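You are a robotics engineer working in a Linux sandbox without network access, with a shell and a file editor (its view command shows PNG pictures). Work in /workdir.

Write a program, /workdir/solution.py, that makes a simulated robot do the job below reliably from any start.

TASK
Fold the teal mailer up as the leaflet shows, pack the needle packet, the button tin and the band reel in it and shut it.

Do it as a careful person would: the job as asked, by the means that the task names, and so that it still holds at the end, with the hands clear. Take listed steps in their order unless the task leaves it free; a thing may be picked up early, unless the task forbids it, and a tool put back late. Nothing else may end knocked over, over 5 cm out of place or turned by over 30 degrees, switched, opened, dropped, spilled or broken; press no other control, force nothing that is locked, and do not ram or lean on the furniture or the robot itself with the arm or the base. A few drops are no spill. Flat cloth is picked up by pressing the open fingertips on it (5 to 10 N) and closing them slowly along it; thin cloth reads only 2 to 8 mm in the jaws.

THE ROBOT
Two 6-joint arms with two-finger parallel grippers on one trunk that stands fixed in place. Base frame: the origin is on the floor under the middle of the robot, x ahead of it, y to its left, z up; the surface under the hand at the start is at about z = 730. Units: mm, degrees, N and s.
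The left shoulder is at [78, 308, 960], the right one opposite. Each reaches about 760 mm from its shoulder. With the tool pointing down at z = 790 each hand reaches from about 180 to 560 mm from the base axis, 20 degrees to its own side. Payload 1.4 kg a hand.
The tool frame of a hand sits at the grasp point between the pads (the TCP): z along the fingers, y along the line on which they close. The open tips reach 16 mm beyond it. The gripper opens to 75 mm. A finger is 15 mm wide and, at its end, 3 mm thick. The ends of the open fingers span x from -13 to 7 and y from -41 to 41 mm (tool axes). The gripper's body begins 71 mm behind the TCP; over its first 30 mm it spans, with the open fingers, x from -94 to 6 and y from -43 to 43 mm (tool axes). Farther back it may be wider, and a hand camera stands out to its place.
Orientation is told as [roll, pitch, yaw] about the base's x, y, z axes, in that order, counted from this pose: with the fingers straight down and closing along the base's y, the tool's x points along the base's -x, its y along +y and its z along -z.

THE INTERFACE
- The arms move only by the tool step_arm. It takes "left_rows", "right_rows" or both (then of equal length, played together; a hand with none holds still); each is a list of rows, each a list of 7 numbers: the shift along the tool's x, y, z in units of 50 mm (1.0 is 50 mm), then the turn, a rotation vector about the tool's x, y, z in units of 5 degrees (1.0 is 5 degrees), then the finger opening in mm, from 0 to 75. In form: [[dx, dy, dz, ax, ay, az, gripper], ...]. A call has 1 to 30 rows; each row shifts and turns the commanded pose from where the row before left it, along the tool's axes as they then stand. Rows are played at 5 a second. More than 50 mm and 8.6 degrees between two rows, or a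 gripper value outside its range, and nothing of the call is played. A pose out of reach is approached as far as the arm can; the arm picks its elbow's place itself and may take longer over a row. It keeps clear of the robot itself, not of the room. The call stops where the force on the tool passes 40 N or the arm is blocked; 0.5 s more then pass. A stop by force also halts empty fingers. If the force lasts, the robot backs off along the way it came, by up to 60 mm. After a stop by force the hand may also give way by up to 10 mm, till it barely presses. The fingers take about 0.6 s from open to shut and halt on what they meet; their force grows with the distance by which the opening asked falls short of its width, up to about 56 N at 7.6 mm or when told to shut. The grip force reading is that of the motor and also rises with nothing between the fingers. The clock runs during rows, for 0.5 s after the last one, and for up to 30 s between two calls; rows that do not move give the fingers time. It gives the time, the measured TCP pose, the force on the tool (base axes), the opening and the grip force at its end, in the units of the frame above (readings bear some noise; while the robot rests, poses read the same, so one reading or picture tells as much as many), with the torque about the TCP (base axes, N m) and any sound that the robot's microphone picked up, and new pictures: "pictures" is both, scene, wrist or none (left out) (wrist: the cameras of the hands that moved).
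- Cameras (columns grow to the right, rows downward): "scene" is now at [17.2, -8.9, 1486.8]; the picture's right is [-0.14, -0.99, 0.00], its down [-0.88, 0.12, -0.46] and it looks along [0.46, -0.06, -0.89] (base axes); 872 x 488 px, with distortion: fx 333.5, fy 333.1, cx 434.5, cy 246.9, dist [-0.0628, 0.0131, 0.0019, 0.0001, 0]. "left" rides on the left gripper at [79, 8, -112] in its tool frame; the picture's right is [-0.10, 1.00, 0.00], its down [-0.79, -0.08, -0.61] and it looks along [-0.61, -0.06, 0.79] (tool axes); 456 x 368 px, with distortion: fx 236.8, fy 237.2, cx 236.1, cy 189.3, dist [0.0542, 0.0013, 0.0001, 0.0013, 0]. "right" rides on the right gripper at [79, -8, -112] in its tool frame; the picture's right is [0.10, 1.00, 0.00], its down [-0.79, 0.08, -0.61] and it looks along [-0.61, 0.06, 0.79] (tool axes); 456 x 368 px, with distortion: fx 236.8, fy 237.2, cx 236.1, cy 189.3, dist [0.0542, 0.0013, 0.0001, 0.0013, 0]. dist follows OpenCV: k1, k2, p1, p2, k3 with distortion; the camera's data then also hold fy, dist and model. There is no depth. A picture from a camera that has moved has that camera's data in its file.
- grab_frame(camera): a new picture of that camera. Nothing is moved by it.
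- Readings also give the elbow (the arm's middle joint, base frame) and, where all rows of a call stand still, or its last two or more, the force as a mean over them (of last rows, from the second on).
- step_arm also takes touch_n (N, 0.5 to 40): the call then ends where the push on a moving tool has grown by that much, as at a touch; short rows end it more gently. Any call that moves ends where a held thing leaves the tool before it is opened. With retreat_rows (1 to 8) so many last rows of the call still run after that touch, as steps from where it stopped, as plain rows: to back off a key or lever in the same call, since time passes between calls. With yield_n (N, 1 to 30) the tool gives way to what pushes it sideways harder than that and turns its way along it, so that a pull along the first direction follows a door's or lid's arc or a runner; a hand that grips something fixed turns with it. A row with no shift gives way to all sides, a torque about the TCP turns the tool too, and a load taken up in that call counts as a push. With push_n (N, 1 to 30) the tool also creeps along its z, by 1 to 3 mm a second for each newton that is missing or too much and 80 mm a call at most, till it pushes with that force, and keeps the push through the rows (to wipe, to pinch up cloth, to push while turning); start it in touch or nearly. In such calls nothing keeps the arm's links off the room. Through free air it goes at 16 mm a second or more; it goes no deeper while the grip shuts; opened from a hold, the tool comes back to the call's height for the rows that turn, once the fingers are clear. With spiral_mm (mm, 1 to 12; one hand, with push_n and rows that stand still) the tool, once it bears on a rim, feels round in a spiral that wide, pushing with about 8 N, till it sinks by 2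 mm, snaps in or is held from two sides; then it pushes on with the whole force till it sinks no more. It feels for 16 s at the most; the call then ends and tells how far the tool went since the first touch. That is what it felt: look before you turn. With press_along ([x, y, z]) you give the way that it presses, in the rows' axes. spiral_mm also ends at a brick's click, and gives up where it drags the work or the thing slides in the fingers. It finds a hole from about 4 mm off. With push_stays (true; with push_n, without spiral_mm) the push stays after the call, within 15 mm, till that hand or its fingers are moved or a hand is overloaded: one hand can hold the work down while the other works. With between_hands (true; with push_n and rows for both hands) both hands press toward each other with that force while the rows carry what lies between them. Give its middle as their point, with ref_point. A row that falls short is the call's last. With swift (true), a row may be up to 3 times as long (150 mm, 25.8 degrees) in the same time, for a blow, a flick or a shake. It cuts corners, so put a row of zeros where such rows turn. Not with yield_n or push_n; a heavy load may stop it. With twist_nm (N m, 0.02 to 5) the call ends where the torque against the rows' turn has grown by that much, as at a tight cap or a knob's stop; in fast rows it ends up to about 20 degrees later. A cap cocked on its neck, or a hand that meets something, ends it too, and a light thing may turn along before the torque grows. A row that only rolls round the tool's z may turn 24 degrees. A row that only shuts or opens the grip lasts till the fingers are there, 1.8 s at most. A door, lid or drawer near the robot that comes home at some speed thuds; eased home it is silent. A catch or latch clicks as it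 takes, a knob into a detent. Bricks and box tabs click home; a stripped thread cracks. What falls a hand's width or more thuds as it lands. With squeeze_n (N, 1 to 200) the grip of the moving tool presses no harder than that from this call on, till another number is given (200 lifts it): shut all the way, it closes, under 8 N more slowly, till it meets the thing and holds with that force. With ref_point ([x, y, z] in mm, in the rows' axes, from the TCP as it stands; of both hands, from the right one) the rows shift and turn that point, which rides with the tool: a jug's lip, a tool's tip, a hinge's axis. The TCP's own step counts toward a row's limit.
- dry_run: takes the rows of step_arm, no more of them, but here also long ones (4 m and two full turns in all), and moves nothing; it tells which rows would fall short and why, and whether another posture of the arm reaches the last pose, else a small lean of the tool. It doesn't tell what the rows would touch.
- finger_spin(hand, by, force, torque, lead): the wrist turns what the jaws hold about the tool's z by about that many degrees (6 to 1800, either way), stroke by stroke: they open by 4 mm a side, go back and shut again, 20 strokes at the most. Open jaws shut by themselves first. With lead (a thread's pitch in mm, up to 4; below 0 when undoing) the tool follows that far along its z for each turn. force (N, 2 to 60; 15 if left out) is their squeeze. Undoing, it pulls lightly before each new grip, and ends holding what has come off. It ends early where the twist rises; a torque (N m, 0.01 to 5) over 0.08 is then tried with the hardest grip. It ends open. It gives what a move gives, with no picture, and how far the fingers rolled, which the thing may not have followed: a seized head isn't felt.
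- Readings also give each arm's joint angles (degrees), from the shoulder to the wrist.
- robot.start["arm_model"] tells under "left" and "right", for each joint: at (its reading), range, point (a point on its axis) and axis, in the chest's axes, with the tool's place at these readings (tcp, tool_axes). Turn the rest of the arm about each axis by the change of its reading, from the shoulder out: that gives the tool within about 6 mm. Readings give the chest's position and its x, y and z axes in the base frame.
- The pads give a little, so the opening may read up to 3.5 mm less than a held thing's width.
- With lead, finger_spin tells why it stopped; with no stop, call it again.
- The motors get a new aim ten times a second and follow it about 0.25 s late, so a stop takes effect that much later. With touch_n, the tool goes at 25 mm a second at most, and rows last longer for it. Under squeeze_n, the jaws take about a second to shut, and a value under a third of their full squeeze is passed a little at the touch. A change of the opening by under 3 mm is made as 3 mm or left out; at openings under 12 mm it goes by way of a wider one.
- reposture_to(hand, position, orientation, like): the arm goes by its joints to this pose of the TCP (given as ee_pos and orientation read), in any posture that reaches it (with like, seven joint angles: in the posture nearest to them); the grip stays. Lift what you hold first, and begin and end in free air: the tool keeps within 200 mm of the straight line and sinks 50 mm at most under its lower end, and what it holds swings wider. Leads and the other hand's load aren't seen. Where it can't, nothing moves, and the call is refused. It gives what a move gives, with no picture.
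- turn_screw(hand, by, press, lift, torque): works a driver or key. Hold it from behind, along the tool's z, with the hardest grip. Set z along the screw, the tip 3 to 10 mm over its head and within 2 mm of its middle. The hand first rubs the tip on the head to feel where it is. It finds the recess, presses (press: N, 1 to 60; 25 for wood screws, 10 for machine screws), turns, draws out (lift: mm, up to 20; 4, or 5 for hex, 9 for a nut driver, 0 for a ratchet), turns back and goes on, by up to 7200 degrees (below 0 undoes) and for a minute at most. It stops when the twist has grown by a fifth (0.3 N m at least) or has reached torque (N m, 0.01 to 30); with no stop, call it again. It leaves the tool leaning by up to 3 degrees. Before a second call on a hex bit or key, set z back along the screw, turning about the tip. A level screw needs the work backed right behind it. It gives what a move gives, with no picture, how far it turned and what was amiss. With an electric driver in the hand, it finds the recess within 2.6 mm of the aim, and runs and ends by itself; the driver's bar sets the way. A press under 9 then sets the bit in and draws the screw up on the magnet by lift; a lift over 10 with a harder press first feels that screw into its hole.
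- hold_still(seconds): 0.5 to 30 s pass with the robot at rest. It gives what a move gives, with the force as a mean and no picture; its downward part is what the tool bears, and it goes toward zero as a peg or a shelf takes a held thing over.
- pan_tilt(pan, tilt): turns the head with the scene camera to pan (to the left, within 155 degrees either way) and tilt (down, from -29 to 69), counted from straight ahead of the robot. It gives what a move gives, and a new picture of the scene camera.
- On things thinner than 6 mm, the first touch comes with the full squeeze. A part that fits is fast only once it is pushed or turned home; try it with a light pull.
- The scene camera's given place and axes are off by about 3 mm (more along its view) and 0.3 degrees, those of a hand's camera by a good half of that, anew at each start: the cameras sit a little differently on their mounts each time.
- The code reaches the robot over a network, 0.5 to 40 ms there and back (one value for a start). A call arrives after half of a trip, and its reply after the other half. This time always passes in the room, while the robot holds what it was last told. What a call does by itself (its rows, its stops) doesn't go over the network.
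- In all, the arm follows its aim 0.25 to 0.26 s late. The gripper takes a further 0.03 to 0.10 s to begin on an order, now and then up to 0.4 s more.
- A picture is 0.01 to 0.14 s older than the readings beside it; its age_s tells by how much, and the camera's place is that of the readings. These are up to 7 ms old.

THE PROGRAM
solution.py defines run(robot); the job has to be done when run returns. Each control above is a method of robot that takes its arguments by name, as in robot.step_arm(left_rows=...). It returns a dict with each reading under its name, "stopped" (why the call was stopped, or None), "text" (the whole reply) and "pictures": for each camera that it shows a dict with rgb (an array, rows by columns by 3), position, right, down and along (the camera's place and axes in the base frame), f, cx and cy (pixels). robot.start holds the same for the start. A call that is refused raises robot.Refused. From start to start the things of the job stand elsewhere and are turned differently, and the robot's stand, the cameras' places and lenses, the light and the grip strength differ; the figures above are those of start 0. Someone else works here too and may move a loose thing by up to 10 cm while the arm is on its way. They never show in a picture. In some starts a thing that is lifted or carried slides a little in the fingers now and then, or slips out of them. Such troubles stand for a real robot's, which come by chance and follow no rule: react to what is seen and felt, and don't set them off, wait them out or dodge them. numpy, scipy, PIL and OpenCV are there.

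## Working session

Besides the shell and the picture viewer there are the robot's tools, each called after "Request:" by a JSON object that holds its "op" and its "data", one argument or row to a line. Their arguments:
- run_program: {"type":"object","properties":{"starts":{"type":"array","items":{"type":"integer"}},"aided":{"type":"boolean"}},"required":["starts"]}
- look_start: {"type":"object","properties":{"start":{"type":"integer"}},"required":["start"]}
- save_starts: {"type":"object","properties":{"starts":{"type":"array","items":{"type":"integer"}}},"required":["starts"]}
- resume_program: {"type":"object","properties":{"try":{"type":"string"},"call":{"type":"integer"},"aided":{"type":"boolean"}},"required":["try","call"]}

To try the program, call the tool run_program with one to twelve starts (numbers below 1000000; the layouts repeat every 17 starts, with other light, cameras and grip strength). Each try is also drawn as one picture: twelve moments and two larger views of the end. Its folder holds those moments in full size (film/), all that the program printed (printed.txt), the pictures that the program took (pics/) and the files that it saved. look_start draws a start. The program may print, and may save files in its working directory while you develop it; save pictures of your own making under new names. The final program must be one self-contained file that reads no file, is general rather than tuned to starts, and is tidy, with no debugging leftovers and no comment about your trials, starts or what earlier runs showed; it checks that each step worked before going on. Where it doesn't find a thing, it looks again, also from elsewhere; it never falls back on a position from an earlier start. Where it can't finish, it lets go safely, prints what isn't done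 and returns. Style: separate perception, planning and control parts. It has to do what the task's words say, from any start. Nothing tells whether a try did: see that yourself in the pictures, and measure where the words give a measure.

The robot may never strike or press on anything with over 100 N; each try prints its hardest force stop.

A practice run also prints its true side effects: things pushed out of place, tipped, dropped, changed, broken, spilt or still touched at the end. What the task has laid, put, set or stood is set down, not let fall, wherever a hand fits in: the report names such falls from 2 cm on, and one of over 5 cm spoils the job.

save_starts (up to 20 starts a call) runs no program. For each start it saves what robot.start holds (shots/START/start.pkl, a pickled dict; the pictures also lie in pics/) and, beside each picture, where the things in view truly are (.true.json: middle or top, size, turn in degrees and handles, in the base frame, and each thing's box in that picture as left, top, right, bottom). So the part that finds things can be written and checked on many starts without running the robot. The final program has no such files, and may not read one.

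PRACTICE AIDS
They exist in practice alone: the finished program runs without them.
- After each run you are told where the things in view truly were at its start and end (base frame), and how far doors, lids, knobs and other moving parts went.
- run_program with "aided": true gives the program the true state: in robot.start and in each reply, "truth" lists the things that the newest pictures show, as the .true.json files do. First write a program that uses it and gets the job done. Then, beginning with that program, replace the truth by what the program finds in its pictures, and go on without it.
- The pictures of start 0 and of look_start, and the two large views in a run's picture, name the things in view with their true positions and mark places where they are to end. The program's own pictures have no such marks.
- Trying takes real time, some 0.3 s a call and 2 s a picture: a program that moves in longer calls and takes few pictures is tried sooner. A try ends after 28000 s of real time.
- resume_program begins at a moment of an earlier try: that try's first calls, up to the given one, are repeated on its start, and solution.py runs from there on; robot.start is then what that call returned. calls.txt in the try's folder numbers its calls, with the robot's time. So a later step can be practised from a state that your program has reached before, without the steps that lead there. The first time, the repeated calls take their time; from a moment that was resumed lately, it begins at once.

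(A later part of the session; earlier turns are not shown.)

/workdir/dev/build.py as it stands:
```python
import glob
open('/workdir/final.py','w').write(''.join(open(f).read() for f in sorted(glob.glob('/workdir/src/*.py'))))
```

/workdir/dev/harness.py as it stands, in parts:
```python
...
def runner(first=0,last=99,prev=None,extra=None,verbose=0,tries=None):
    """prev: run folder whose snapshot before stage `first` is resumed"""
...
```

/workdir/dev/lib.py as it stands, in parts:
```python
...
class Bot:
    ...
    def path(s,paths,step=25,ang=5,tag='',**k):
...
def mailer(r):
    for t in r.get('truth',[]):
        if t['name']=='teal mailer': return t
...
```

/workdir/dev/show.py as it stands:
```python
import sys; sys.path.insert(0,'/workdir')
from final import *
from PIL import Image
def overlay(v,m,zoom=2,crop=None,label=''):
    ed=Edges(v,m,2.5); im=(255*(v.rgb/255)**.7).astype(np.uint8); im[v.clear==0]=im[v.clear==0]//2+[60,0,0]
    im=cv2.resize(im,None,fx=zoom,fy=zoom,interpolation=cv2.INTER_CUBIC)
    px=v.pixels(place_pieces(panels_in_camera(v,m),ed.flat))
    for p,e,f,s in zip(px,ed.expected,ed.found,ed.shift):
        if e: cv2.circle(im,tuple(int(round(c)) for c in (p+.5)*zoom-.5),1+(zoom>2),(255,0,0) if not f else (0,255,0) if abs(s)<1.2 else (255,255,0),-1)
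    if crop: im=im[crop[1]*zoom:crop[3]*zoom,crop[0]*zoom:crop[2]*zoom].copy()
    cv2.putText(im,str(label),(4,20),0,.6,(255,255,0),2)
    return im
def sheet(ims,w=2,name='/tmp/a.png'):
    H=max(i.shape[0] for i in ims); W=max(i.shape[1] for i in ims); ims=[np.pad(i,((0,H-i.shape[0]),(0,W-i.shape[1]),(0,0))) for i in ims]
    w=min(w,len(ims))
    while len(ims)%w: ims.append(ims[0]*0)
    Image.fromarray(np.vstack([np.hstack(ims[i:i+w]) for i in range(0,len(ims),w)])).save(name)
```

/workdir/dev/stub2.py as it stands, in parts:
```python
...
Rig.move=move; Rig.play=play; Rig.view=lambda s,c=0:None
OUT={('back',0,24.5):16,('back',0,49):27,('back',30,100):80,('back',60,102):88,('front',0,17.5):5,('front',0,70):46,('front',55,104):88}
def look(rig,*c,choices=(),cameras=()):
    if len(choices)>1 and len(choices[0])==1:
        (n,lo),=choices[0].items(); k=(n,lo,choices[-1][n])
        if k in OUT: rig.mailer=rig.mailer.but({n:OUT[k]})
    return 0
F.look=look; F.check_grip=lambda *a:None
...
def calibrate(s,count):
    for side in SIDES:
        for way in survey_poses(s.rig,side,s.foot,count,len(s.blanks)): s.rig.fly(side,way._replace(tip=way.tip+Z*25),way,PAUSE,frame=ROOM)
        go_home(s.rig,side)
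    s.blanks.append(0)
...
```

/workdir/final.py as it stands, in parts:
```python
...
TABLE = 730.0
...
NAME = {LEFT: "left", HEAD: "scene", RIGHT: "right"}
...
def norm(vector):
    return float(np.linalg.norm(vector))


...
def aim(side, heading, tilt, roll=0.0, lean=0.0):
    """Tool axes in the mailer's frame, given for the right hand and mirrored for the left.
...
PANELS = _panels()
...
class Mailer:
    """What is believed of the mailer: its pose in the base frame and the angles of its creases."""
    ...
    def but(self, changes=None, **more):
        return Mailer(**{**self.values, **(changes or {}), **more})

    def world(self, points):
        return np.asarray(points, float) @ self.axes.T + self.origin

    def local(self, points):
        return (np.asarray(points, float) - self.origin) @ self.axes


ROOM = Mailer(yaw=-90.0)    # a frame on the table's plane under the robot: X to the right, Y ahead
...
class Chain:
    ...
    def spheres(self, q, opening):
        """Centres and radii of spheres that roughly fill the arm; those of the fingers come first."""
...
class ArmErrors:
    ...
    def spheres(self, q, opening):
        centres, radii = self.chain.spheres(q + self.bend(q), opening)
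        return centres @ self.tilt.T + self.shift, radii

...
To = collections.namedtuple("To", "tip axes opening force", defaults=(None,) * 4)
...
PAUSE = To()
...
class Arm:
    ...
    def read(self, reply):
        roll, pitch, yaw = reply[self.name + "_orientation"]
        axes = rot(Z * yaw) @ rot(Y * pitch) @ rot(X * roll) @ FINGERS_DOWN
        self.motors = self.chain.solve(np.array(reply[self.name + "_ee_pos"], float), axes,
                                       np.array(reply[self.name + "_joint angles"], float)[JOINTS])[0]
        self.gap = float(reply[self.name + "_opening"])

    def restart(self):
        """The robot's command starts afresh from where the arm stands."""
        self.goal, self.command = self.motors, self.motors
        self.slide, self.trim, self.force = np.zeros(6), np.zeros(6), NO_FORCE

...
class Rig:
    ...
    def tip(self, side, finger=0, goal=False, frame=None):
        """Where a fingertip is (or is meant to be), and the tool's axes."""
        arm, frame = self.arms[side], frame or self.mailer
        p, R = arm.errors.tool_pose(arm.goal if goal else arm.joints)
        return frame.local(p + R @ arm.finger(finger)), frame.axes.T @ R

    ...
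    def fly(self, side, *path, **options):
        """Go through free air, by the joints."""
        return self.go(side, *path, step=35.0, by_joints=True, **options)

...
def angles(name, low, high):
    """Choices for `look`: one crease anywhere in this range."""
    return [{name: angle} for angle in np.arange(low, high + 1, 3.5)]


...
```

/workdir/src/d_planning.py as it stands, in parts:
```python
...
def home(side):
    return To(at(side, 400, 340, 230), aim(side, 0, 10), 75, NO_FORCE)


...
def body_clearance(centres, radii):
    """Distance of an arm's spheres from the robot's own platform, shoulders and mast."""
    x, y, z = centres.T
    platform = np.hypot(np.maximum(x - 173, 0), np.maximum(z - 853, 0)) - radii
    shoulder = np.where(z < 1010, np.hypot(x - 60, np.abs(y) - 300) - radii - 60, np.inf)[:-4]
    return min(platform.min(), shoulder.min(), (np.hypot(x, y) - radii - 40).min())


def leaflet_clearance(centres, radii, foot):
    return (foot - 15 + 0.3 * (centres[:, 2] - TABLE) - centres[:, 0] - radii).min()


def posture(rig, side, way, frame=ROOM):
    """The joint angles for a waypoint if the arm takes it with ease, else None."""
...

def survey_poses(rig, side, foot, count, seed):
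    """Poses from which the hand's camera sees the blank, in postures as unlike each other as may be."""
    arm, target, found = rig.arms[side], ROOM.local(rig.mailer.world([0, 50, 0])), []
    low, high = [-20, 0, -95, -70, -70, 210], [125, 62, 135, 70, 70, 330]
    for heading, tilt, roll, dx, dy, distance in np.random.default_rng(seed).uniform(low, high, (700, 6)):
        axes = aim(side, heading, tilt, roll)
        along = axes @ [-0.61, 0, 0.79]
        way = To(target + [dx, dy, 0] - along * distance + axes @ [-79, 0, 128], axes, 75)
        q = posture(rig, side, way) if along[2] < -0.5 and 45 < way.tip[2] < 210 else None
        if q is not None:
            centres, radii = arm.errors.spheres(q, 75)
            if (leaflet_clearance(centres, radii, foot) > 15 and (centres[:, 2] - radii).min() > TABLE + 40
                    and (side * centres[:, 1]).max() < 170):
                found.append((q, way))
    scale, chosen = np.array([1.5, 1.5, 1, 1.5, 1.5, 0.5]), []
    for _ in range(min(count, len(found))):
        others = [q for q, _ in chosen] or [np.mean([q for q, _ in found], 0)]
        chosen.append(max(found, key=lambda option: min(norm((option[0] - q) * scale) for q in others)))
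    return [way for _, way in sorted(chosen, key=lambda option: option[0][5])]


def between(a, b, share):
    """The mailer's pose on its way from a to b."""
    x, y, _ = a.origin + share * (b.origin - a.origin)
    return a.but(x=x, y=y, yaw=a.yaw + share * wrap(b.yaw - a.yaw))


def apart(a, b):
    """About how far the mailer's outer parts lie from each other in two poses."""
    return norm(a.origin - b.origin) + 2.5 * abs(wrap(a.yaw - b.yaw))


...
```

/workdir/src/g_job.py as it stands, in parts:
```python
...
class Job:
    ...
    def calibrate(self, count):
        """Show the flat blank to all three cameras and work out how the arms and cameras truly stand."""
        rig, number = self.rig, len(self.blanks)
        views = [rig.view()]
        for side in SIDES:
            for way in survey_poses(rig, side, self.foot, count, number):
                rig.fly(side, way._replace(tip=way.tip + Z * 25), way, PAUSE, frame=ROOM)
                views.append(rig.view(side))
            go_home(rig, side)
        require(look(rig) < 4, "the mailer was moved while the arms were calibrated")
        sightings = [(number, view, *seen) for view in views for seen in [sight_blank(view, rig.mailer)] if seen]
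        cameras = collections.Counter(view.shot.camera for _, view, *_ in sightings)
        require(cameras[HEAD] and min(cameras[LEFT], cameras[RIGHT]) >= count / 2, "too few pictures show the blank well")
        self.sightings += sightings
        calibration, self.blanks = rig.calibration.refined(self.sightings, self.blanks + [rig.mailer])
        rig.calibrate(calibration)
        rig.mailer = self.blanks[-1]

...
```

```bash
cd /workdir && python3 - <<'E'
import re
p='src/d_planning.py'; s=open(p).read()
old=s[s.index('def survey_poses'):s.index('def between')]
new='''def survey_poses(rig, side, foot, count, seed):
    """Flights to poses from which the hand's camera sees the blank, in postures as unlike as may be."""
    arm, target, found = rig.arms[side], ROOM.local(rig.mailer.world([0, 50, 0])), []

    def free(q, height):
        centres, radii = arm.errors.spheres(q, 75)
        return (leaflet_clearance(centres, radii, foot) > 15 and (centres[:, 2] - radii).min() > TABLE + height
                and body_clearance(centres, radii) > 8 and (side * centres[:, 1]).max() < 190)

    def direct(a, b):
        return all(free(q, 30) for q in np.linspace(a, b, 9)[1:-1])

    rest = posture(rig, side, home(side))
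    low, high = [-20, 0, -95, -70, -70, 210], [125, 62, 135, 70, 70, 330]
    for heading, tilt, roll, dx, dy, distance in np.random.default_rng(seed).uniform(low, high, (700, 6)):
        axes = aim(side, heading, tilt, roll)
        along = axes @ [-0.61, 0, 0.79]
        way = To(target + [dx, dy, 0] - along * distance + axes @ [-79, 0, 128], axes, 75)
        q = posture(rig, side, way) if along[2] < -0.5 and 45 < way.tip[2] < 210 else None
        if q is not None and free(q, 42) and direct(rest, q):
            found.append((q, way))
    scale, chosen = np.array([1.5, 1.5, 1, 1.5, 1.5, 0.5]), []
    for _ in range(min(count, len(found))):
        others = [q for q, _ in chosen] or [np.mean([q for q, _ in found], 0)]
        chosen.append(max(found, key=lambda option: min(norm((option[0] - q) * scale) for q in others)))
    chosen.sort(key=lambda option: option[0][5])
    return [[way] if direct(before, q) else [home(side), way]
            for before, (q, way) in zip([rest] + [q for q, _ in chosen], chosen)]


'''
s=s.replace(old,new); open(p,'w').write(s)
p='src/g_job.py'; s=open(p).read()
s=s.replace('''            for way in survey_poses(rig, side, self.foot, count, number):
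                rig.fly(side, way._replace(tip=way.tip + Z * 25), way, PAUSE, frame=ROOM)
''','''            for flight in survey_poses(rig, side, self.foot, count, number):
                rig.fly(side, *flight, PAUSE, frame=ROOM)
''')
open(p,'w').write(s)
p='dev/stub2.py'; s=open(p).read()
s=s.replace("for way in survey_poses(s.rig,side,s.foot,count,len(s.blanks)): s.rig.fly(side,way._replace(tip=way.tip+Z*25),way,PAUSE,frame=ROOM)","for way in survey_poses(s.rig,side,s.foot,count,len(s.blanks)): s.rig.fly(side,*way,PAUSE,frame=ROOM)")
s=s.replace("OUT={('back',0,24.5):16,('back',0,49):27,('back',30,100):80,('back',60,102):88,('front',0,17.5):5,('front',0,70):46,('front',55,104):88}","OUT={('back',0,25):16,('back',0,50):27,('back',30,100):80,('back',60,105):88,('front',0,20):5,('front',0,70):46,('front',55,105):88}\nclass CH(list): key=None\n_an=F.angles\ndef angles(*k):\n    c=CH(_an(*k)); c.key=k; return c\nF.angles=angles")
s=s.replace('''    if len(choices)>1 and len(choices[0])==1:
        (n,lo),=choices[0].items(); k=(n,lo,choices[-1][n])
        if k in OUT: rig.mailer=rig.mailer.but({n:OUT[k]})
''','''    k=getattr(choices,'key',None)
    if k:
        v=OUT.get(k,OUT.get((k[0].split(' ',1)[-1],*k[1:])))
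        if v is not None: rig.mailer=rig.mailer.but({k[0]:v})
''')
open(p,'w').write(s)
E
python3 dev/build.py && time python3 dev/stub2.py 0 3 0 14 2 1
```

```text
0 141 364; 14 150 385; 2 140 370; 1 165 409; 
survey:1495 go_home:1173 r:joint=5@0/6s0
take_by_tuck:1334 approach:1179 r:right wing=4@10/22s0 l:left wing=4@10/22s2
real	0m33.178s
user	0m32.994s
sys	0m0.123s
```

```bash
cd /workdir && cat > dev/mk.sh <<'E'
#!/bin/bash
# mk.sh first last [prev] [tries]
cd /workdir; python3 dev/build.py
cat > solution.py <<F
import sys; sys.path.insert(0,'/workdir/dev')
from harness import *
run=runner($1,$2,prev=${3:-None},tries=${4:-None})
F
python3 -c "import solution" && echo built
E
chmod +x dev/mk.sh; dev/mk.sh 0 3 None 2
```

```text
built
```

Request:
{"op": "run_program", "data": {
  "starts": [14,0,2,1],
  "aided": true
}}

```text
start 14: the program ran to its end; ended at 764 s after 382 calls; force stops 0; side effects: none; picture: runs/067_start14/film.png
truly, at the start (base frame, mm): teal mailer middle [373.0, -12.0, 731.0], turned -94.0 degrees; needle packet middle [395.0, -305.0, 738.0], turned -67.0 degrees; teal mailer inside top [377.0, -13.0, 733.0], turned -94.0 degrees; button tin middle [302.0, 300.0, 738.0], turned -44.0 degrees; band reel middle [483.0, -226.0, 738.0], turned -127.0 degrees; teal mailer left front ear middle [298.0, 108.0, 731.0], turned to -0.0 degrees (shut 90.0, open 0.0); teal mailer left outer wall middle [382.0, 112.0, 731.0], turned to -0.0 degrees (shut 90.0, open 0.0); teal mailer front wall middle [288.0, -6.0, 731.0], turned to 0.0 degrees (shut 90.0, open 0.0); teal mailer left wall top middle [385.0, 147.0, 731.0], turned to 0.0 degrees (shut 90.0, open 0.0); teal mailer left inner wall middle [388.0,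 181.0, 731.0], turned to 0.0 degrees (shut 90.0, open 0.0); teal mailer left back ear middle [465.0, 95.0, 731.0], turned to 0.0 degrees (shut 90.0, open 0.0); teal mailer back wall middle [458.0, -19.0, 731.0], turned to -0.0 degrees (shut 90.0, open 0.0); teal mailer right front ear middle [280.0, -119.0, 731.0], turned to -0.0 degrees (shut 90.0, open 0.0); teal mailer right outer wall middle [363.0, -137.0, 731.0], turned to -0.0 degrees (shut 90.0, open 0.0); teal mailer left lid wing middle [550.0, 79.0, 731.0], turned to 0.0 degrees (shut 90.0, open 0.0); teal mailer lid middle [542.0, -26.0, 731.0], turned to -0.0 degrees (shut 90.0, open 0.0)
truly, at the end (base frame, mm): teal mailer middle [445.0, 3.0, 731.0], turned -91.0 degrees; needle packet middle [314.0, -316.0, 738.0], turned -4.0 degrees; teal mailer inside top [449.0, 3.0, 733.0], turned -91.0 degrees; button tin middle [302.0, 300.0, 738.0], turned -44.0 degrees; band reel middle [557.0, -315.0, 738.0], turned -138.0 degrees; teal mailer right inner wall middle [441.0, -191.0, 731.0], turned to 0.8 degrees (shut 90.0, open 0.0); teal mailer right wall top middle [441.0, -157.0, 732.0], turned to -0.9 degrees (shut 90.0, open 0.0); teal mailer right outer wall middle [442.0, -122.0, 732.0], turned to 0.1 degrees (shut 90.0, open 0.0); teal mailer right front ear middle [379.0, -107.0, 762.0], turned to -25.7 degrees (shut 90.0, open 0.0); teal mailer right back ear middle [506.0, -112.0, 760.0], turned to -8.6 degrees (shut 90.0, open 0.0); teal mailer right lid wing middle [520.0, -104.0, 845.0], turned to 0.1 degrees (shut 90.0, open 0.0); teal mailer left front ear middle [384.0, 116.0, 762.0], turned to -25.7 degrees (shut 90.0, open 0.0); teal mailer left inner wall middle [449.0, 197.0, 732.0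], turned to 0.4 degrees (shut 90.0, open 0.0); teal mailer left wall top middle [449.0, 163.0, 732.0], turned to 0.2 degrees (shut 90.0, open 0.0); teal mailer left outer wall middle [448.0, 128.0, 732.0], turned to 0.1 degrees (shut 90.0, open 0.0); teal mailer left lid wing middle [525.0, 106.0, 845.0], turned to 0.1 degrees (shut 90.0, open 0.0)
truly, parts that move: teal mailer left front ear turns from 90 (shut) to 0 (open) degrees: -0 at the start, -44.6 to 1.3 on the way, -25.7 at the end; teal mailer left outer wall turns from 90 (shut) to 0 (open) degrees: -0 at the start, -0.8 to 2.6 on the way, 0.1 at the end; teal mailer front wall turns from 90 (shut) to 0 (open) degrees: 0 at the start, 0 to 153.8 on the way, 91.3 at the end; teal mailer left wall top turns from 90 (shut) to 0 (open) degrees: 0 at the start, -0.8 to 0.3 on the way, 0.2 at the end; teal mailer left inner wall turns from 90 (shut) to 0 (open) degrees: 0 at the start, 0 to 1 on the way, 0.4 at the end; teal mailer left back ear turns from 90 (shut) to 0 (open) degrees: 0 at the start, -22.7 to 0.1 on the way, -8.7 at the end; teal mailer back wall turns from 90 (shut) to 0 (open) degrees: -0 at the start, -0 to 146.4 on the way, 78.1 at the end; teal mailer right front ear turns from 90 (shut) to 0 (open) degrees: -0 at the start, -44.6 to 0.3 on the way, -25.7 at the end
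the front wall does not stay upright; trying again

start 0: the program ran to its end; ended at 742 s after 360 calls; force stops 0; side effects: none; picture: runs/067_start0/film.png
truly, at the start (base frame, mm): teal mailer middle [361.0, -40.0, 731.0], turned -114.0 degrees; needle packet middle [279.0, -385.0, 738.0], turned 75.0 degrees; teal mailer inside top [364.0, -41.0, 733.0], turned -114.0 degrees; button tin middle [325.0, 289.0, 738.0], turned -62.0 degrees; band reel middle [420.0, -286.0, 738.0], turned 69.0 degrees; wing nut middle [335.0, 466.0, 739.0], turned 16.0 degrees; wing nut middle [335.0, 524.0, 739.0], turned 4.0 degrees; heddle block middle [425.0, 565.0, 751.0], turned -84.0 degrees; frame riser middle [265.0, 466.0, 737.0], turned 90.0 degrees; frame riser middle [265.0, 524.0, 737.0], turned 90.0 degrees; wing nut middle [335.0, 582.0, 739.0], turned -8.0 degrees; frame riser middle [265.0, 582.0, 737.0], turned 90.0 degrees; heddle block middle [425.0, 630.0, 751.0], turned -96.0 degrees; wound shuttle middle [510.0, 555.0, 739.0], turned -93.0 degrees; teal mailer right inner wall middle [280.0, -216.0, 731.0], turned to 0.0 degrees (shut 90.0, open 0.0); teal mailer right wall top middle [295.0, -185.0, 731.0], turned to 0.0 degrees (shut 90.0, open 0.0)
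truly, at the end (base frame, mm): teal mailer middle [443.0, 2.0, 732.0], turned -93.0 degrees; needle packet middle [279.0, -385.0, 738.0], turned 75.0 degrees; teal mailer inside top [447.0, 2.0, 733.0], turned -93.0 degrees; button tin middle [325.0, 289.0, 738.0], turned -62.0 degrees; band reel middle [556.0, -312.0, 738.0], turned 65.0 degrees; wing nut middle [335.0, 466.0, 739.0], turned 16.0 degrees; frame riser middle [265.0, 466.0, 737.0], turned 90.0 degrees; wing nut middle [335.0, 524.0, 739.0], turned 4.0 degrees; frame riser middle [265.0, 524.0, 737.0], turned 90.0 degrees; heddle block middle [425.0, 565.0, 751.0], turned -84.0 degrees; wing nut middle [335.0, 582.0, 739.0], turned -8.0 degrees; frame riser middle [265.0, 582.0, 737.0], turned 90.0 degrees; wound shuttle middle [510.0, 555.0, 739.0], turned -93.0 degrees; heddle block middle [425.0, 630.0, 751.0], turned -96.0 degrees; teal mailer right inner wall middle [434.0, -192.0, 731.0], turned to 0.7 degrees (shut 90.0, open 0.0); teal mailer left inner wall middle [452.0, 196.0, 732.0], turned to 0.5 degrees (shut 90.0, open 0.0)
truly, parts that move: teal mailer right inner wall turns from 90 (shut) to 0 (open) degrees: 0 at the start, 0 to 1.1 on the way, 0.7 at the end; teal mailer right wall top turns from 90 (shut) to 0 (open) degrees: 0 at the start, -0.8 to 0.4 on the way, -0.7 at the end; teal mailer right back ear turns from 90 (shut) to 0 (open) degrees: 0 at the start, -32.1 to 0.1 on the way, -15.4 at the end; teal mailer left back ear turns from 90 (shut) to 0 (open) degrees: 0 at the start, -32.1 to 0 on the way, -15.4 at the end; teal mailer left lid wing turns from 90 (shut) to 0 (open) degrees: 0 at the start, 0 to 0.1 on the way, 0.1 at the end; teal mailer back wall turns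 from 90 (shut) to 0 (open) degrees: -0 at the start, -0.1 to 149.8 on the way, 83.9 at the end; teal mailer lid turns from 90 (shut) to 0 (open) degrees: -0 at the start, -0.6 to 8.7 on the way, 0.4 at the end; teal mailer left outer wall turns from 90 (shut) to 0 (open) degrees: -0 at the start, -0.2 to 0.4 on the way, 0.1 at the end
the front wall does not stay upright; trying again
the front wall does not stay upright; giving up

start 2: the program ran to its end; ended at 767 s after 388 calls; force stops 0; side effects: none; picture: runs/067_start2/film.png
truly, at the start (base frame, mm): teal mailer middle [339.0, -37.0, 731.0], turned -79.0 degrees; needle packet middle [525.0, -409.0, 738.0], turned 55.0 degrees; teal mailer inside top [343.0, -37.0, 733.0], turned -79.0 degrees; button tin middle [419.0, 280.0, 738.0], turned 139.0 degrees; band reel middle [338.0, -358.0, 738.0], turned -151.0 degrees; wing nut middle [385.0, 516.0, 739.0], turned 16.0 degrees; frame riser middle [315.0, 516.0, 737.0], turned 90.0 degrees; wing nut middle [385.0, 574.0, 739.0], turned 4.0 degrees; teal mailer right inner wall middle [374.0, -228.0, 731.0], turned to 0.0 degrees (shut 90.0, open 0.0); teal mailer right wall top middle [368.0, -194.0, 731.0], turned to 0.0 degrees (shut 90.0, open 0.0); frame riser middle [315.0, 574.0, 737.0], turned 90.0 degrees; teal mailer right front ear middle [277.0, -164.0, 731.0], turned to -0.0 degrees (shut 90.0, open 0.0); teal mailer right outer wall middle [362.0, -160.0, 731.0], turned to -0.0 degrees (shut 90.0, open 0.0); heddle block middle [475.0, 615.0, 751.0], turned -84.0 degrees; wing nut middle [385.0, 632.0, 739.0], turned -8.0 degrees; frame riser middle [315.0, 632.0, 737.0], turned 90.0 degrees
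truly, at the end (base frame, mm): teal mailer middle [451.0, -2.0, 732.0], turned -86.0 degrees; needle packet middle [525.0, -409.0, 738.0], turned 55.0 degrees; teal mailer inside top [455.0, -2.0, 733.0], turned -86.0 degrees; button tin middle [313.0, 319.0, 738.0], turned 146.0 degrees; band reel middle [338.0, -358.0, 738.0], turned -151.0 degrees; frame riser middle [315.0, 516.0, 737.0], turned 90.0 degrees; wing nut middle [385.0, 516.0, 739.0], turned 16.0 degrees; frame riser middle [315.0, 574.0, 737.0], turned 90.0 degrees; wing nut middle [385.0, 574.0, 739.0], turned 4.0 degrees; frame riser middle [315.0, 632.0, 737.0], turned 90.0 degrees; wing nut middle [385.0, 632.0, 739.0], turned -8.0 degrees; teal mailer left inner wall middle [435.0, 191.0, 732.0], turned to 0.8 degrees (shut 90.0, open 0.0); heddle block middle [475.0, 615.0, 751.0], turned -84.0 degrees; teal mailer right inner wall middle [466.0, -196.0, 732.0], turned to 0.5 degrees (shut 90.0, open 0.0); teal mailer left wall top middle [438.0, 157.0, 732.0], turned to -0.8 degrees (shut 90.0, open 0.0); teal mailer right front ear middle [393.0, -115.0, 763.0], turned to -40.1 degrees (shut 90.0, open 0.0)
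truly, parts that move: teal mailer right inner wall turns from 90 (shut) to 0 (open) degrees: 0 at the start, 0 to 1.1 on the way, 0.5 at the end; teal mailer right wall top turns from 90 (shut) to 0 (open) degrees: 0 at the start, -0.8 to 0 on the way, -0.3 at the end; teal mailer right front ear turns from 90 (shut) to 0 (open) degrees: -0 at the start, -72.9 to 1.3 on the way, -40.1 at the end; teal mailer right outer wall turns from 90 (shut) to 0 (open) degrees: -0 at the start, -0.7 to 0.6 on the way, 0.1 at the end; teal mailer right back ear turns from 90 (shut) to 0 (open) degrees: 0 at the start, -26.9 to 0 on the way, -11.5 at the end; teal mailer back wall turns from 90 (shut) to 0 (open) degrees: -0 at the start, -0 to 148 on the way, 83.1 at the end; teal mailer right lid wing turns from 90 (shut) to 0 (open) degrees: 0 at the start, 0 to 0.2 on the way, 0.2 at the end; teal mailer lid turns from 90 (shut) to 0 (open) degrees: -0 at the start, -0.7 to 8.6 on the way, 0.5 at the end
the front wall does not stay upright; trying again
the front wall does not stay upright; giving up

start 1: the program ran to its end; ended at 868 s after 419 calls; force stops 0; side effects: none; picture: runs/067_start1/film.png
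truly, at the start (base frame, mm): teal mailer middle [434.0, -9.0, 731.0], turned -9.0 degrees; needle packet middle [430.0, -194.0, 738.0], turned 24.0 degrees; teal mailer inside top [435.0, -5.0, 733.0], turned -9.0 degrees; button tin middle [486.0, 353.0, 738.0], turned -67.0 degrees; band reel middle [370.0, -304.0, 738.0], turned -153.0 degrees; teal mailer left back ear middle [335.0, 91.0, 731.0], turned to 0.0 degrees (shut 90.0, open 0.0); teal mailer left lid wing middle [356.0, 174.0, 731.0], turned to 0.0 degrees (shut 90.0, open 0.0); teal mailer left outer wall middle [311.0, 10.0, 731.0], turned to -0.0 degrees (shut 90.0, open 0.0); teal mailer left wall top middle [276.0, 15.0, 731.0], turned to -0.0 degrees (shut 90.0, open 0.0); teal mailer left inner wall middle [242.0, 20.0, 731.0], turned to -0.0 degrees (shut 90.0, open 0.0); teal mailer back wall middle [447.0, 75.0, 731.0], turned to -0.0 degrees (shut 90.0, open 0.0); teal mailer lid middle [460.0, 158.0, 731.0], turned to -0.0 degrees (shut 90.0, open 0.0); teal mailer left front ear middle [309.0, -75.0, 731.0], turned to -0.0 degrees (shut 90.0, open 0.0); teal mailer tuck flap middle [472.0, 237.0, 731.0], turned to -0.0 degrees (shut 90.0, open 0.0); teal mailer front wall middle [421.0, -94.0, 731.0], turned to 0.0 degrees (shut 90.0, open 0.0); teal mailer right back ear middle [559.0, 56.0, 731.0], turned to 0.0 degrees (shut 90.0, open 0.0)
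truly, at the end (base frame, mm): teal mailer middle [446.0, -3.0, 732.0], turned -87.0 degrees; needle packet middle [551.0, -318.0, 738.0], turned -2.0 degrees; teal mailer inside top [450.0, -2.0, 733.0], turned -87.0 degrees; button tin middle [542.0, 354.0, 738.0], turned -67.0 degrees; band reel middle [314.0, -318.0, 738.0], turned -155.0 degrees; frame riser middle [315.0, 616.0, 737.0], turned 90.0 degrees; wing nut middle [385.0, 616.0, 739.0], turned 16.0 degrees; teal mailer left inner wall middle [437.0, 191.0, 731.0], turned to 0.7 degrees (shut 90.0, open 0.0); teal mailer right inner wall middle [455.0, -197.0, 732.0], turned to 0.5 degrees (shut 90.0, open 0.0); teal mailer left wall top middle [439.0, 157.0, 732.0], turned to -0.8 degrees (shut 90.0, open 0.0); teal mailer right front ear middle [385.0, -114.0, 763.0], turned to -39.7 degrees (shut 90.0, open 0.0); teal mailer right wall top middle [453.0, -162.0, 732.0], turned to -0.3 degrees (shut 90.0, open 0.0); frame riser middle [315.0, 674.0, 737.0], turned 90.0 degrees; teal mailer left front ear middle [375.0, 103.0, 763.0], turned to -39.7 degrees (shut 90.0, open 0.0); teal mailer left lid wing middle [514.0, 106.0, 846.0], turned to 0.0 degrees (shut 90.0, open 0.0); wing nut middle [385.0, 674.0, 739.0], turned 4.0 degrees
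truly, parts that move: teal mailer left back ear turns from 90 (shut) to 0 (open) degrees: 0 at the start, -34.9 to 0.2 on the way, -16.6 at the end; teal mailer left lid wing turns from 90 (shut) to 0 (open) degrees: 0 at the start, 0 to 0.2 on the way, 0 at the end; teal mailer left outer wall turns from 90 (shut) to 0 (open) degrees: -0 at the start, -3.7 to 0.9 on the way, 0 at the end; teal mailer left wall top turns from 90 (shut) to 0 (open) degrees: -0 at the start, -0.9 to 1.9 on the way, -0.8 at the end; teal mailer left inner wall turns from 90 (shut) to 0 (open) degrees: -0 at the start, -0 to 2.6 on the way, 0.7 at the end; teal mailer back wall turns from 90 (shut) to 0 (open) degrees: -0 at the start, -0 to 150.9 on the way, 80.5 at the end; teal mailer lid turns from 90 (shut) to 0 (open) degrees: -0 at the start, -0.6 to 8.5 on the way, 0.4 at the end; teal mailer left front ear turns from 90 (shut) to 0 (open) degrees: -0 at the start, -73.3 to 0.3 on the way, -39.7 at the end
too few pictures show the blank well; trying again
the front wall does not stay upright; trying again
the front wall does not stay upright; giving up
```

```bash
cd /workdir; cat runs/067_start14/out.txt; echo; cat runs/067_start1/out.txt
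```

```text
== 0 find the mailer and calibrate the arms from #0 t=0
#42 calibrate (368,-18,-95) d(-5,-6,-1) 
== 1 put the blank in place from #42 t=96
#44 place_blank (373,-13,-95) d(0,-1,-1) 
#69 place_blank (373,-13,-95) d(-0,-1,-1) 
#71 drag (373,-13,-95) d(-0,-1,-1) 
#75 place_blank (345,-13,-113) d(1,-1,0) 
#77 drag (345,-13,-113) d(1,-1,0) 
#81 place_blank (342,-8,-119) d(1,-1,-1) 
#84 place_blank (342,-8,-119) d(1,-1,-1) 
#115 calibrate (342,-8,-119) d(1,-1,-1) 
== 2 fold the back wall up from #115 t=255
#116 back_wall (341,-8,-119) d(0,-1,-1) B=0/-0
#119 approach (341,-8,-119) d(0,-1,-1) 
#123 work_under_edge (341,-7,-118) d(-0,-0,-0) 
#130 start_back_wall (342,-8,-118) d(-0,-1,-0) B=12/8
#135 start_back_wall (342,-8,-118) d(-0,-1,-0) B=16/15
#138 approach (342,-8,-118) d(-0,-1,-0) 
#144 finish_back_wall (342,-8,-118) d(-0,-1,-0) B=75/75 L=2/1
#163 finish_back_wall (340,-8,-119) d(-0,-1,0) B=84/85 L=2/0 lbe=0/-9 rbe=0/-9
#165 approach (340,-8,-119) d(-0,-1,0) lbe=0/-9 rbe=0/-9
#185 finish_back_wall (335,-6,-120) d(0,-1,0) B=84/85 L=2/0 lbe=0/-9 rbe=0/-9
#187 approach (335,-6,-120) d(0,-1,0) lbe=0/-9 rbe=0/-9
#207 finish_back_wall (327,-3,-122) d(0,-1,-0) B=84/85 L=2/-0 lbe=0/-9 rbe=0/-9
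== 3 fold the front wall up from #207 t=432
#208 front_wall (327,-3,-122) d(-0,-1,-0) F=3/0 B=84/85 L=2/-0 lbe=0/-9 rbe=0/-9
#211 approach (327,-3,-122) d(-0,-1,-0) B=84/85 L=2/-0 lbe=0/-9 rbe=0/-9
#216 raise_front_wall (440,-4,-90) d(0,-0,-0) B=77/78 lbe=0/-9 rbe=0/-9
#224 raise_front_wall (447,-14,-90) d(8,-4,0) F=7/0 B=82/83 lbe=0/-9 rbe=0/-9
#235 raise_front_wall (441,-10,-91) d(0,-1,-0) F=33/32 B=78/79 lbe=0/-9 rbe=0/-9
#238 approach (442,-10,-91) d(1,-1,-0) lbe=0/-9 rbe=0/-9
#254 raise_front_wall (441,-10,-91) d(0,-1,0) F=60/34 B=78/79 lbe=0/-9 rbe=0/-9
#260 approach (441,-10,-91) d(0,-1,-0) F=60/34 lbe=0/-9 rbe=0/-9
#276 raise_front_wall (446,-11,-92) d(0,-1,0) F=60/29 B=78/79 lbe=0/-9 rbe=0/-9
#282 approach (446,-11,-92) d(0,-1,-0) F=60/29 lbe=0/-9 rbe=0/-9
#298 raise_front_wall (448,-10,-92) d(1,-0,0) F=62/29 B=78/79 lbe=0/-9 rbe=0/-9
#298 >>> the front wall does not stay upright; trying again
#304 front_wall (448,-11,-92) d(1,-1,0) F=30/29 B=77/79 L=4/0 lbe=0/-9 rbe=0/-9
#307 approach (447,-10,-92) d(0,-0,0) B=77/79 L=4/0 lbe=0/-9 rbe=0/-9
#312 raise_front_wall (442,-1,-90) d(-0,-1,0) B=77/79 lbe=0/-9 rbe=0/-9
#320 raise_front_wall (437,-1,-90) d(0,-1,-0) F=20/31 B=76/78 lbe=0/-9 rbe=0/-9
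#331 raise_front_wall (439,1,-90) d(-0,-1,-0) F=41/40 B=76/78 lbe=0/-9 rbe=0/-9
#334 approach (439,1,-90) d(-0,-1,-0) lbe=0/-9 rbe=0/-9
#354 raise_front_wall (446,2,-91) d(2,-1,-0) F=84/86 B=76/78 lfe=0/-10 lbe=0/-9 rfe=0/-10 rbe=0/-9
#360 approach (446,2,-91) d(2,-1,-0) lfe=0/-10 lbe=0/-9 rfe=0/-10 rbe=0/-9
#382 raise_front_wall (447,2,-91) d(2,-1,-0) F=90/91 B=77/78 lfe=0/-26 lbe=0/-9 rfe=0/-26 rbe=0/-9
== end #382 t=764

== 0 find the mailer and calibrate the arms from #0 t=0
#44 calibrate (440,-1,-9) d(6,8,0) 
#44 >>> too few pictures show the blank well; trying again
#93 calibrate (439,-1,-9) d(5,8,0) 
== 1 put the blank in place from #93 t=210
#95 place_blank (436,-8,-9) d(2,1,0) 
#131 place_blank (436,-8,-9) d(2,1,0) 
#133 drag (436,-9,-9) d(2,0,0) 
#137 place_blank (395,-16,-33) d(2,1,-0) 
#139 drag (395,-16,-33) d(2,1,-0) 
#143 place_blank (344,-5,-58) d(1,1,-0) 
#145 drag (344,-5,-58) d(1,1,-0) 
#149 place_blank (341,-0,-59) d(1,1,-0) 
#152 place_blank (341,-0,-59) d(1,1,-0) 
#181 calibrate (341,-0,-59) d(1,1,-0) 
== 2 fold the back wall up from #181 t=389
#182 back_wall (341,1,-59) d(1,2,-0) B=0/-0
#185 approach (341,1,-59) d(1,2,-0) 
#189 work_under_edge (341,0,-59) d(1,1,-0) 
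#196 start_back_wall (342,1,-59) d(2,2,-0) B=12/8
#201 start_back_wall (342,1,-59) d(2,2,-0) B=16/15
#204 approach (342,1,-59) d(2,2,-0) 
#210 finish_back_wall (342,1,-59) d(1,2,1) B=74/76 L=3/1
#229 finish_back_wall (342,0,-59) d(1,1,1) B=86/88 L=4/0 lbe=0/-17 rbe=0/-17
== 3 fold the front wall up from #229 t=490
#230 front_wall (342,0,-59) d(1,1,1) F=3/0 B=85/88 L=4/0 lbe=0/-17 rbe=0/-17
#233 approach (342,0,-59) d(1,1,1) B=85/88 L=5/0 lbe=0/-17 rbe=0/-17
#238 raise_front_wall (443,3,-90) d(3,3,0) B=76/79 lbe=0/-17 rbe=0/-17
#246 raise_front_wall (447,4,-90) d(11,5,0) F=8/0 B=81/85 lbe=0/-17 rbe=0/-17
#257 raise_front_wall (442,1,-88) d(3,3,-1) F=51/50 B=79/81 lbe=0/-17 rbe=0/-17
#260 approach (443,1,-88) d(3,2,-0) lbe=0/-17 rbe=0/-17
#282 raise_front_wall (444,1,-88) d(2,2,0) F=62/91 B=78/80 lfe=0/-28 lbe=0/-17 rfe=0/-28 rbe=0/-17
#288 approach (444,0,-88) d(2,1,0) F=62/91 lfe=0/-28 lbe=0/-17 rfe=0/-28 rbe=0/-17
#308 raise_front_wall (444,0,-88) d(2,2,0) F=62/94 B=78/80 lfe=0/-34 lbe=0/-17 rfe=0/-34 rbe=0/-16
#314 approach (444,0,-88) d(2,2,0) F=62/94 lfe=0/-34 lbe=0/-17 rfe=0/-34 rbe=0/-16
#334 raise_front_wall (445,-0,-88) d(2,2,0) F=62/96 B=78/80 lfe=0/-39 lbe=0/-17 rfe=0/-39 rbe=0/-16
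#334 >>> the front wall does not stay upright; trying again
#340 front_wall (444,0,-88) d(1,2,0) F=63/96 B=77/80 L=6/0 lfe=0/-39 lbe=0/-17 rfe=0/-39 rbe=0/-16
#346 approach (445,-0,-88) d(2,2,0) F=63/96 lfe=0/-39 lbe=0/-17 rfe=0/-39 rbe=0/-16
#364 raise_front_wall (446,-0,-87) d(2,2,1) F=62/96 B=77/80 lfe=0/-39 lbe=0/-17 rfe=0/-39 rbe=0/-16
#370 approach (446,-1,-87) d(2,1,1) F=62/96 lfe=0/-39 lbe=0/-17 rfe=0/-39 rbe=0/-16
#389 raise_front_wall (447,-1,-88) d(2,1,0) F=62/96 B=77/80 lfe=0/-39 lbe=0/-17 rfe=0/-39 rbe=0/-16
#395 approach (447,-0,-88) d(2,2,0) F=62/96 lfe=0/-39 lbe=0/-17 rfe=0/-39 rbe=0/-16
#414 raise_front_wall (448,-1,-87) d(2,2,-0) F=62/96 B=77/80 lfe=0/-40 lbe=0/-17 rfe=0/-40 rbe=0/-16
#414 >>> the front wall does not stay upright; giving up
Traceback (most recent call last):
  File "/workdir/dev/harness.py", line 69, in run
    snap(i); Pr(f'== {i} {name} from #{tap.n} t={tap.t:.0f}'); F.attempt(job.rig,stage,*([tries] if tries else [])); snap(i+1)
                                                               ~~~~~~~~~^^^^^^^^^^^^^^^^^^^^^^^^^^^^^^^^^^^^^^^^^^^
  File "/workdir/final.py", line 1621, in attempt
    raise Failed("no try is left")
final.Failed: no try is left
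```

```bash
cd /workdir && cat > dev/rp.py <<'E'
"""offline views from a run's log"""
import sys,pickle,glob; sys.path.insert(0,'/workdir/dev'); sys.path.insert(0,'/workdir')
from show import *
import harness
np.set_printoptions(precision=1,suppress=True,linewidth=200)
CAM={v:k for k,v in NAME.items()}
class Run:
    def __init__(s,name,cal=None):
        s.dir=sorted(glob.glob(f'/workdir/runs/{name}*'))[-1]; L=pickle.load(open(s.dir+'/log.pkl','rb')); s.log=L['log']; s.start=L['start']
        sn=pickle.load(open((f'/workdir/runs/{cal}' if cal else s.dir)+'/snaps.pkl','rb')); s.job=pickle.loads(sn[max(sn)][1]); s.rig=s.job.rig
        s.by={e['n']:e for e in s.log}
    def truth(s,n):
        t={}
        for e in s.log:
            if e['n']<=n: t.update(harness.truth(e['r']))
        return t
    def mailer(s,n): return Mailer(**{k:v for k,v in s.truth(n).items() if k in PANELS or k in('x','y','yaw')})
    def view(s,n,cam=None):
        e=s.by[n]; pics=e['r']['pictures']; cam=cam or next(iter(pics))
        st=[x['r'] for x in s.log if x['n']<=n and 'left_ee_pos' in x['r']][-1:] or [s.start]
        for a in s.rig.arms.values(): a.read(st[0]); a.restart()
        class R:
            def grab_frame(_,camera): return e['r']
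        s.rig.robot=R(); return s.rig.view(CAM[cam])
    def moves(s,a,b):
        for e in s.log:
            if a<=e['n']<=b:
                print(e['n'],e['where'].split()[-1] if e['where'] else '',' | '.join(f"{NAME[h][0]} {p} e{d} F{f} o{g:.0f}" for h,(p,d,f,g) in e.get('info',{}).items()),*(e['r'].get('pictures') or []))
CROP=(290,120,580,370)
if __name__=='__main__':
    r=Run(sys.argv[1]); r.moves(int(sys.argv[2]),int(sys.argv[3]))
E
python3 dev/rp.py 067_start14 208 254; python3 - <<'E'
import sys; sys.path.insert(0,'/workdir/dev')
from rp import *
ims=[]
for name,ns in(('067_start14',(224,235,254)),('067_start1',(257,282,334))):
    r=Run(name+'/'[:0]) if name!='067_start1' else None
    if r is None:
        glob.glob=lambda p:['/workdir/runs/067_start1']; r=Run('x')
    for n in ns: ims.append(overlay(r.view(n),r.mailer(n),2,CROP,n))
sheet(ims,3)
E
```

```text
208 look:1145  scene
209 raise_front_wall:1365 l [-189.3  -38.7  110.4] e[0.7 1.4 0.5] F[-0.1 -0.2  0.4] o75
210 approach:1179 r [125.6  71.8 203.5] e[-0.4  2.7 -1.3] F[ 0.  -0.5 -1.1] o70
211 look:1145  scene
212 take_by_tuck:1335 r [ 56.9  68.9 179.2] e[ 0.9 -0.5 -5.7] F[ 0.5 -0.3 -0.8] o70
213 shut_on_card:1197 r [ 54.3  70.7 181.1] e[-1.7  1.4 -3.8] F[ 2.4 -0.4 -0.4] o2
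214 take_by_tuck:1337 r [ 54.7  89.3 178.3] e[-1.4  0.2 -3.8] F[ 1.9 -0.3 -0.8] o2
215 slide_held:1346 r [-60.3 201.  178.8] e[ 0.7  4.2 -4.3] F[ 0.3 -0.9  0. ] o2
216 look:1145  scene
217 raise_front_wall:1373 l [ -53.5 -140.1   37.9] e[-1.5 -0.1 -2.1] F[-0.3 -1.5  3.2] o75
218 raise_front_wall:1375 r [ 52.7  89.3 226.6] e[ 1.5  3.2 -6.5] F[ 0.8 -1.6  0.8] o2
219 raise_front_wall:1376 l [ -50.3 -104.8    8.6] e[-0.3 -0.8 -1.4] F[ 0.7  0.9 -0.6] o75
220 raise_front_wall:1377 r [ 52.7  89.  185.7] e[1.5 2.9 2.6] F[-0.6 -0.3 -0.7] o2 | l [-51.4 -99.5   4.9] e[-1.3 -1.4 -3. ] F[-0.2 -1.   2.7] o75
221 raise_front_wall:1379 r [ 91.   86.  177.9] e[-0.2 -0.1 -5.2] F[0.1 0.1 0.2] o70
222 raise_front_wall:1381 r [149.3   1.4 116.8] e[-0.7  1.5 -3.2] F[ 1.2 -1.1  1.2] o54
223 raise_front_wall:1383 r [35.6  0.9 48.8] e[ 0.5  0.9 -4.2] F[ 0.2 -0.2  0.3] o54
224 look:1145  scene
225 raise_front_wall:1385 r [29.8  9.2  8.5] e[-5.2  9.3  3.6] F[ -0.5   0.3 -23.8] o54
226 sweep:1359 l [ -65.7 -107.9    0.6] e[-15.7  -8.8  -8.7] F[2.1 3.8 2.1] o75
227 sweep:1359 l [ -62.9 -103.1   12.4] e[-12.8  -6.7 -11.3] F[2.1 3.1 5.2] o72
228 sweep:1359 l [-59.6 -89.3  29.5] e[-9.5  0.1 -7.5] F[ 0.7 -0.7 10. ] o72
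229 sweep:1359 l [-55.  -77.6  43.1] e[-4.9  0.3 -2.4] F[1.8 1.8 6.4] o69
230 sweep:1359 l [-34.8 -55.5  62.9] e[15.3 10.2 12.7] F[-0.1  1.   3.5] o63
231 sweep:1359 l [-33.9 -31.3  79. ] e[16.2 24.  27.4] F[-1.  -2.4  2.7] o57
232 sweep:1359 l [-47.4 -81.6  41.9] e[2.6 7.9 4.9] F[-0.1 -1.   1.6] o71
233 sweep:1359 l [-49.5 -92.5  25.7] e[0.5 4.  2. ] F[-0.4 -1.8  1.9] o71
234 lift_off:1193 r [32.5  1.1 33.4] e[-2.6  1.2 -1.6] F[-0.2  0.5 -1.7] o54
235 look:1145  scene
236 raise_front_wall:1397 r [176.2   1.6  48.7] e[ 1.2  1.6 -4.3] F[ 0.4 -0.7  0.6] o72
237 approach:1179 r [176.3   1.5  48.6] e[ 1.3  1.6 -4.4] F[ 0.3 -0.6  0.4] o72
238 look:1145  scene
239 press_down:1189 r [176.5   0.5   4.9] e[ 1.5  0.6 -0.1] F[ -0.7   0.3 -23.4] o72
240 sweep:1359 l [ 28.2 -90.7  17.1] e[-6.8  8.   2.9] F[ 1.7 -0.4 -1.5] o71
241 sweep:1359 l [ 35.8 -50.4  57.2] e[ 0.8 10.1  6.1] F[-0.4 -1.1  1.6] o60
242 sweep:1359 l [ 34.1 -42.8  60.5] e[-0.8 12.5  8.9] F[-0.  -0.3  1. ] o57
243 sweep:1359 l [ 31.1 -40.2  48.5] e[-3.8  2.1 -1.6] F[-0.5 -1.3  1.6] o54
244 sweep:1359 l [ 31.4 -34.8  39.3] e[-3.5 -4.7 -6.1] F[ 0.2  0.1 -0. ] o47
245 sweep:1359 l [ 31.5 -27.4  28.7] e[-3.4 -7.8 -9. ] F[ 0.1 -0.   0.1] o43
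246 press_wall_over:1283 l [ 19.7 -36.6  12.1] e[-10.2 -19.5 -23.1] F[-0.2 -0.5  0.9] o43
247 press_wall_over:1285 l [ 15.3 -38.9   5. ] e[-14.7 -25.4 -25.9] F[ 0.2  1.8 -5. ] o43
248 press_wall_over:1289 l [ 15.1 -39.6   4.9] e[-14.9 -25.  -27.3] F[0.5 0.6 0.2] o43
249 press_wall_over:1290 
250 sweep:1359 l [ 33.6 -51.9  52.5] e[-1.4  5.1  1. ] F[-0.4 -0.9  1.8] o58
251 sweep:1359 l [ 32.2 -73.1  46.2] e[-2.7  0.9 -1.2] F[-0.3 -1.2  1.8] o66
252 raise_front_wall:1406 l [-201.9  -58.6  125.3] e[-1.9  1.5 -4.7] F[-0.2 -0.5  1. ] o66
253 lift_off:1193 r [176.2   0.9  70.3] e[ 1.2  1.  -4.6] F[ 1.1 -1.5  2.1] o72
254 look:1145  scene
```

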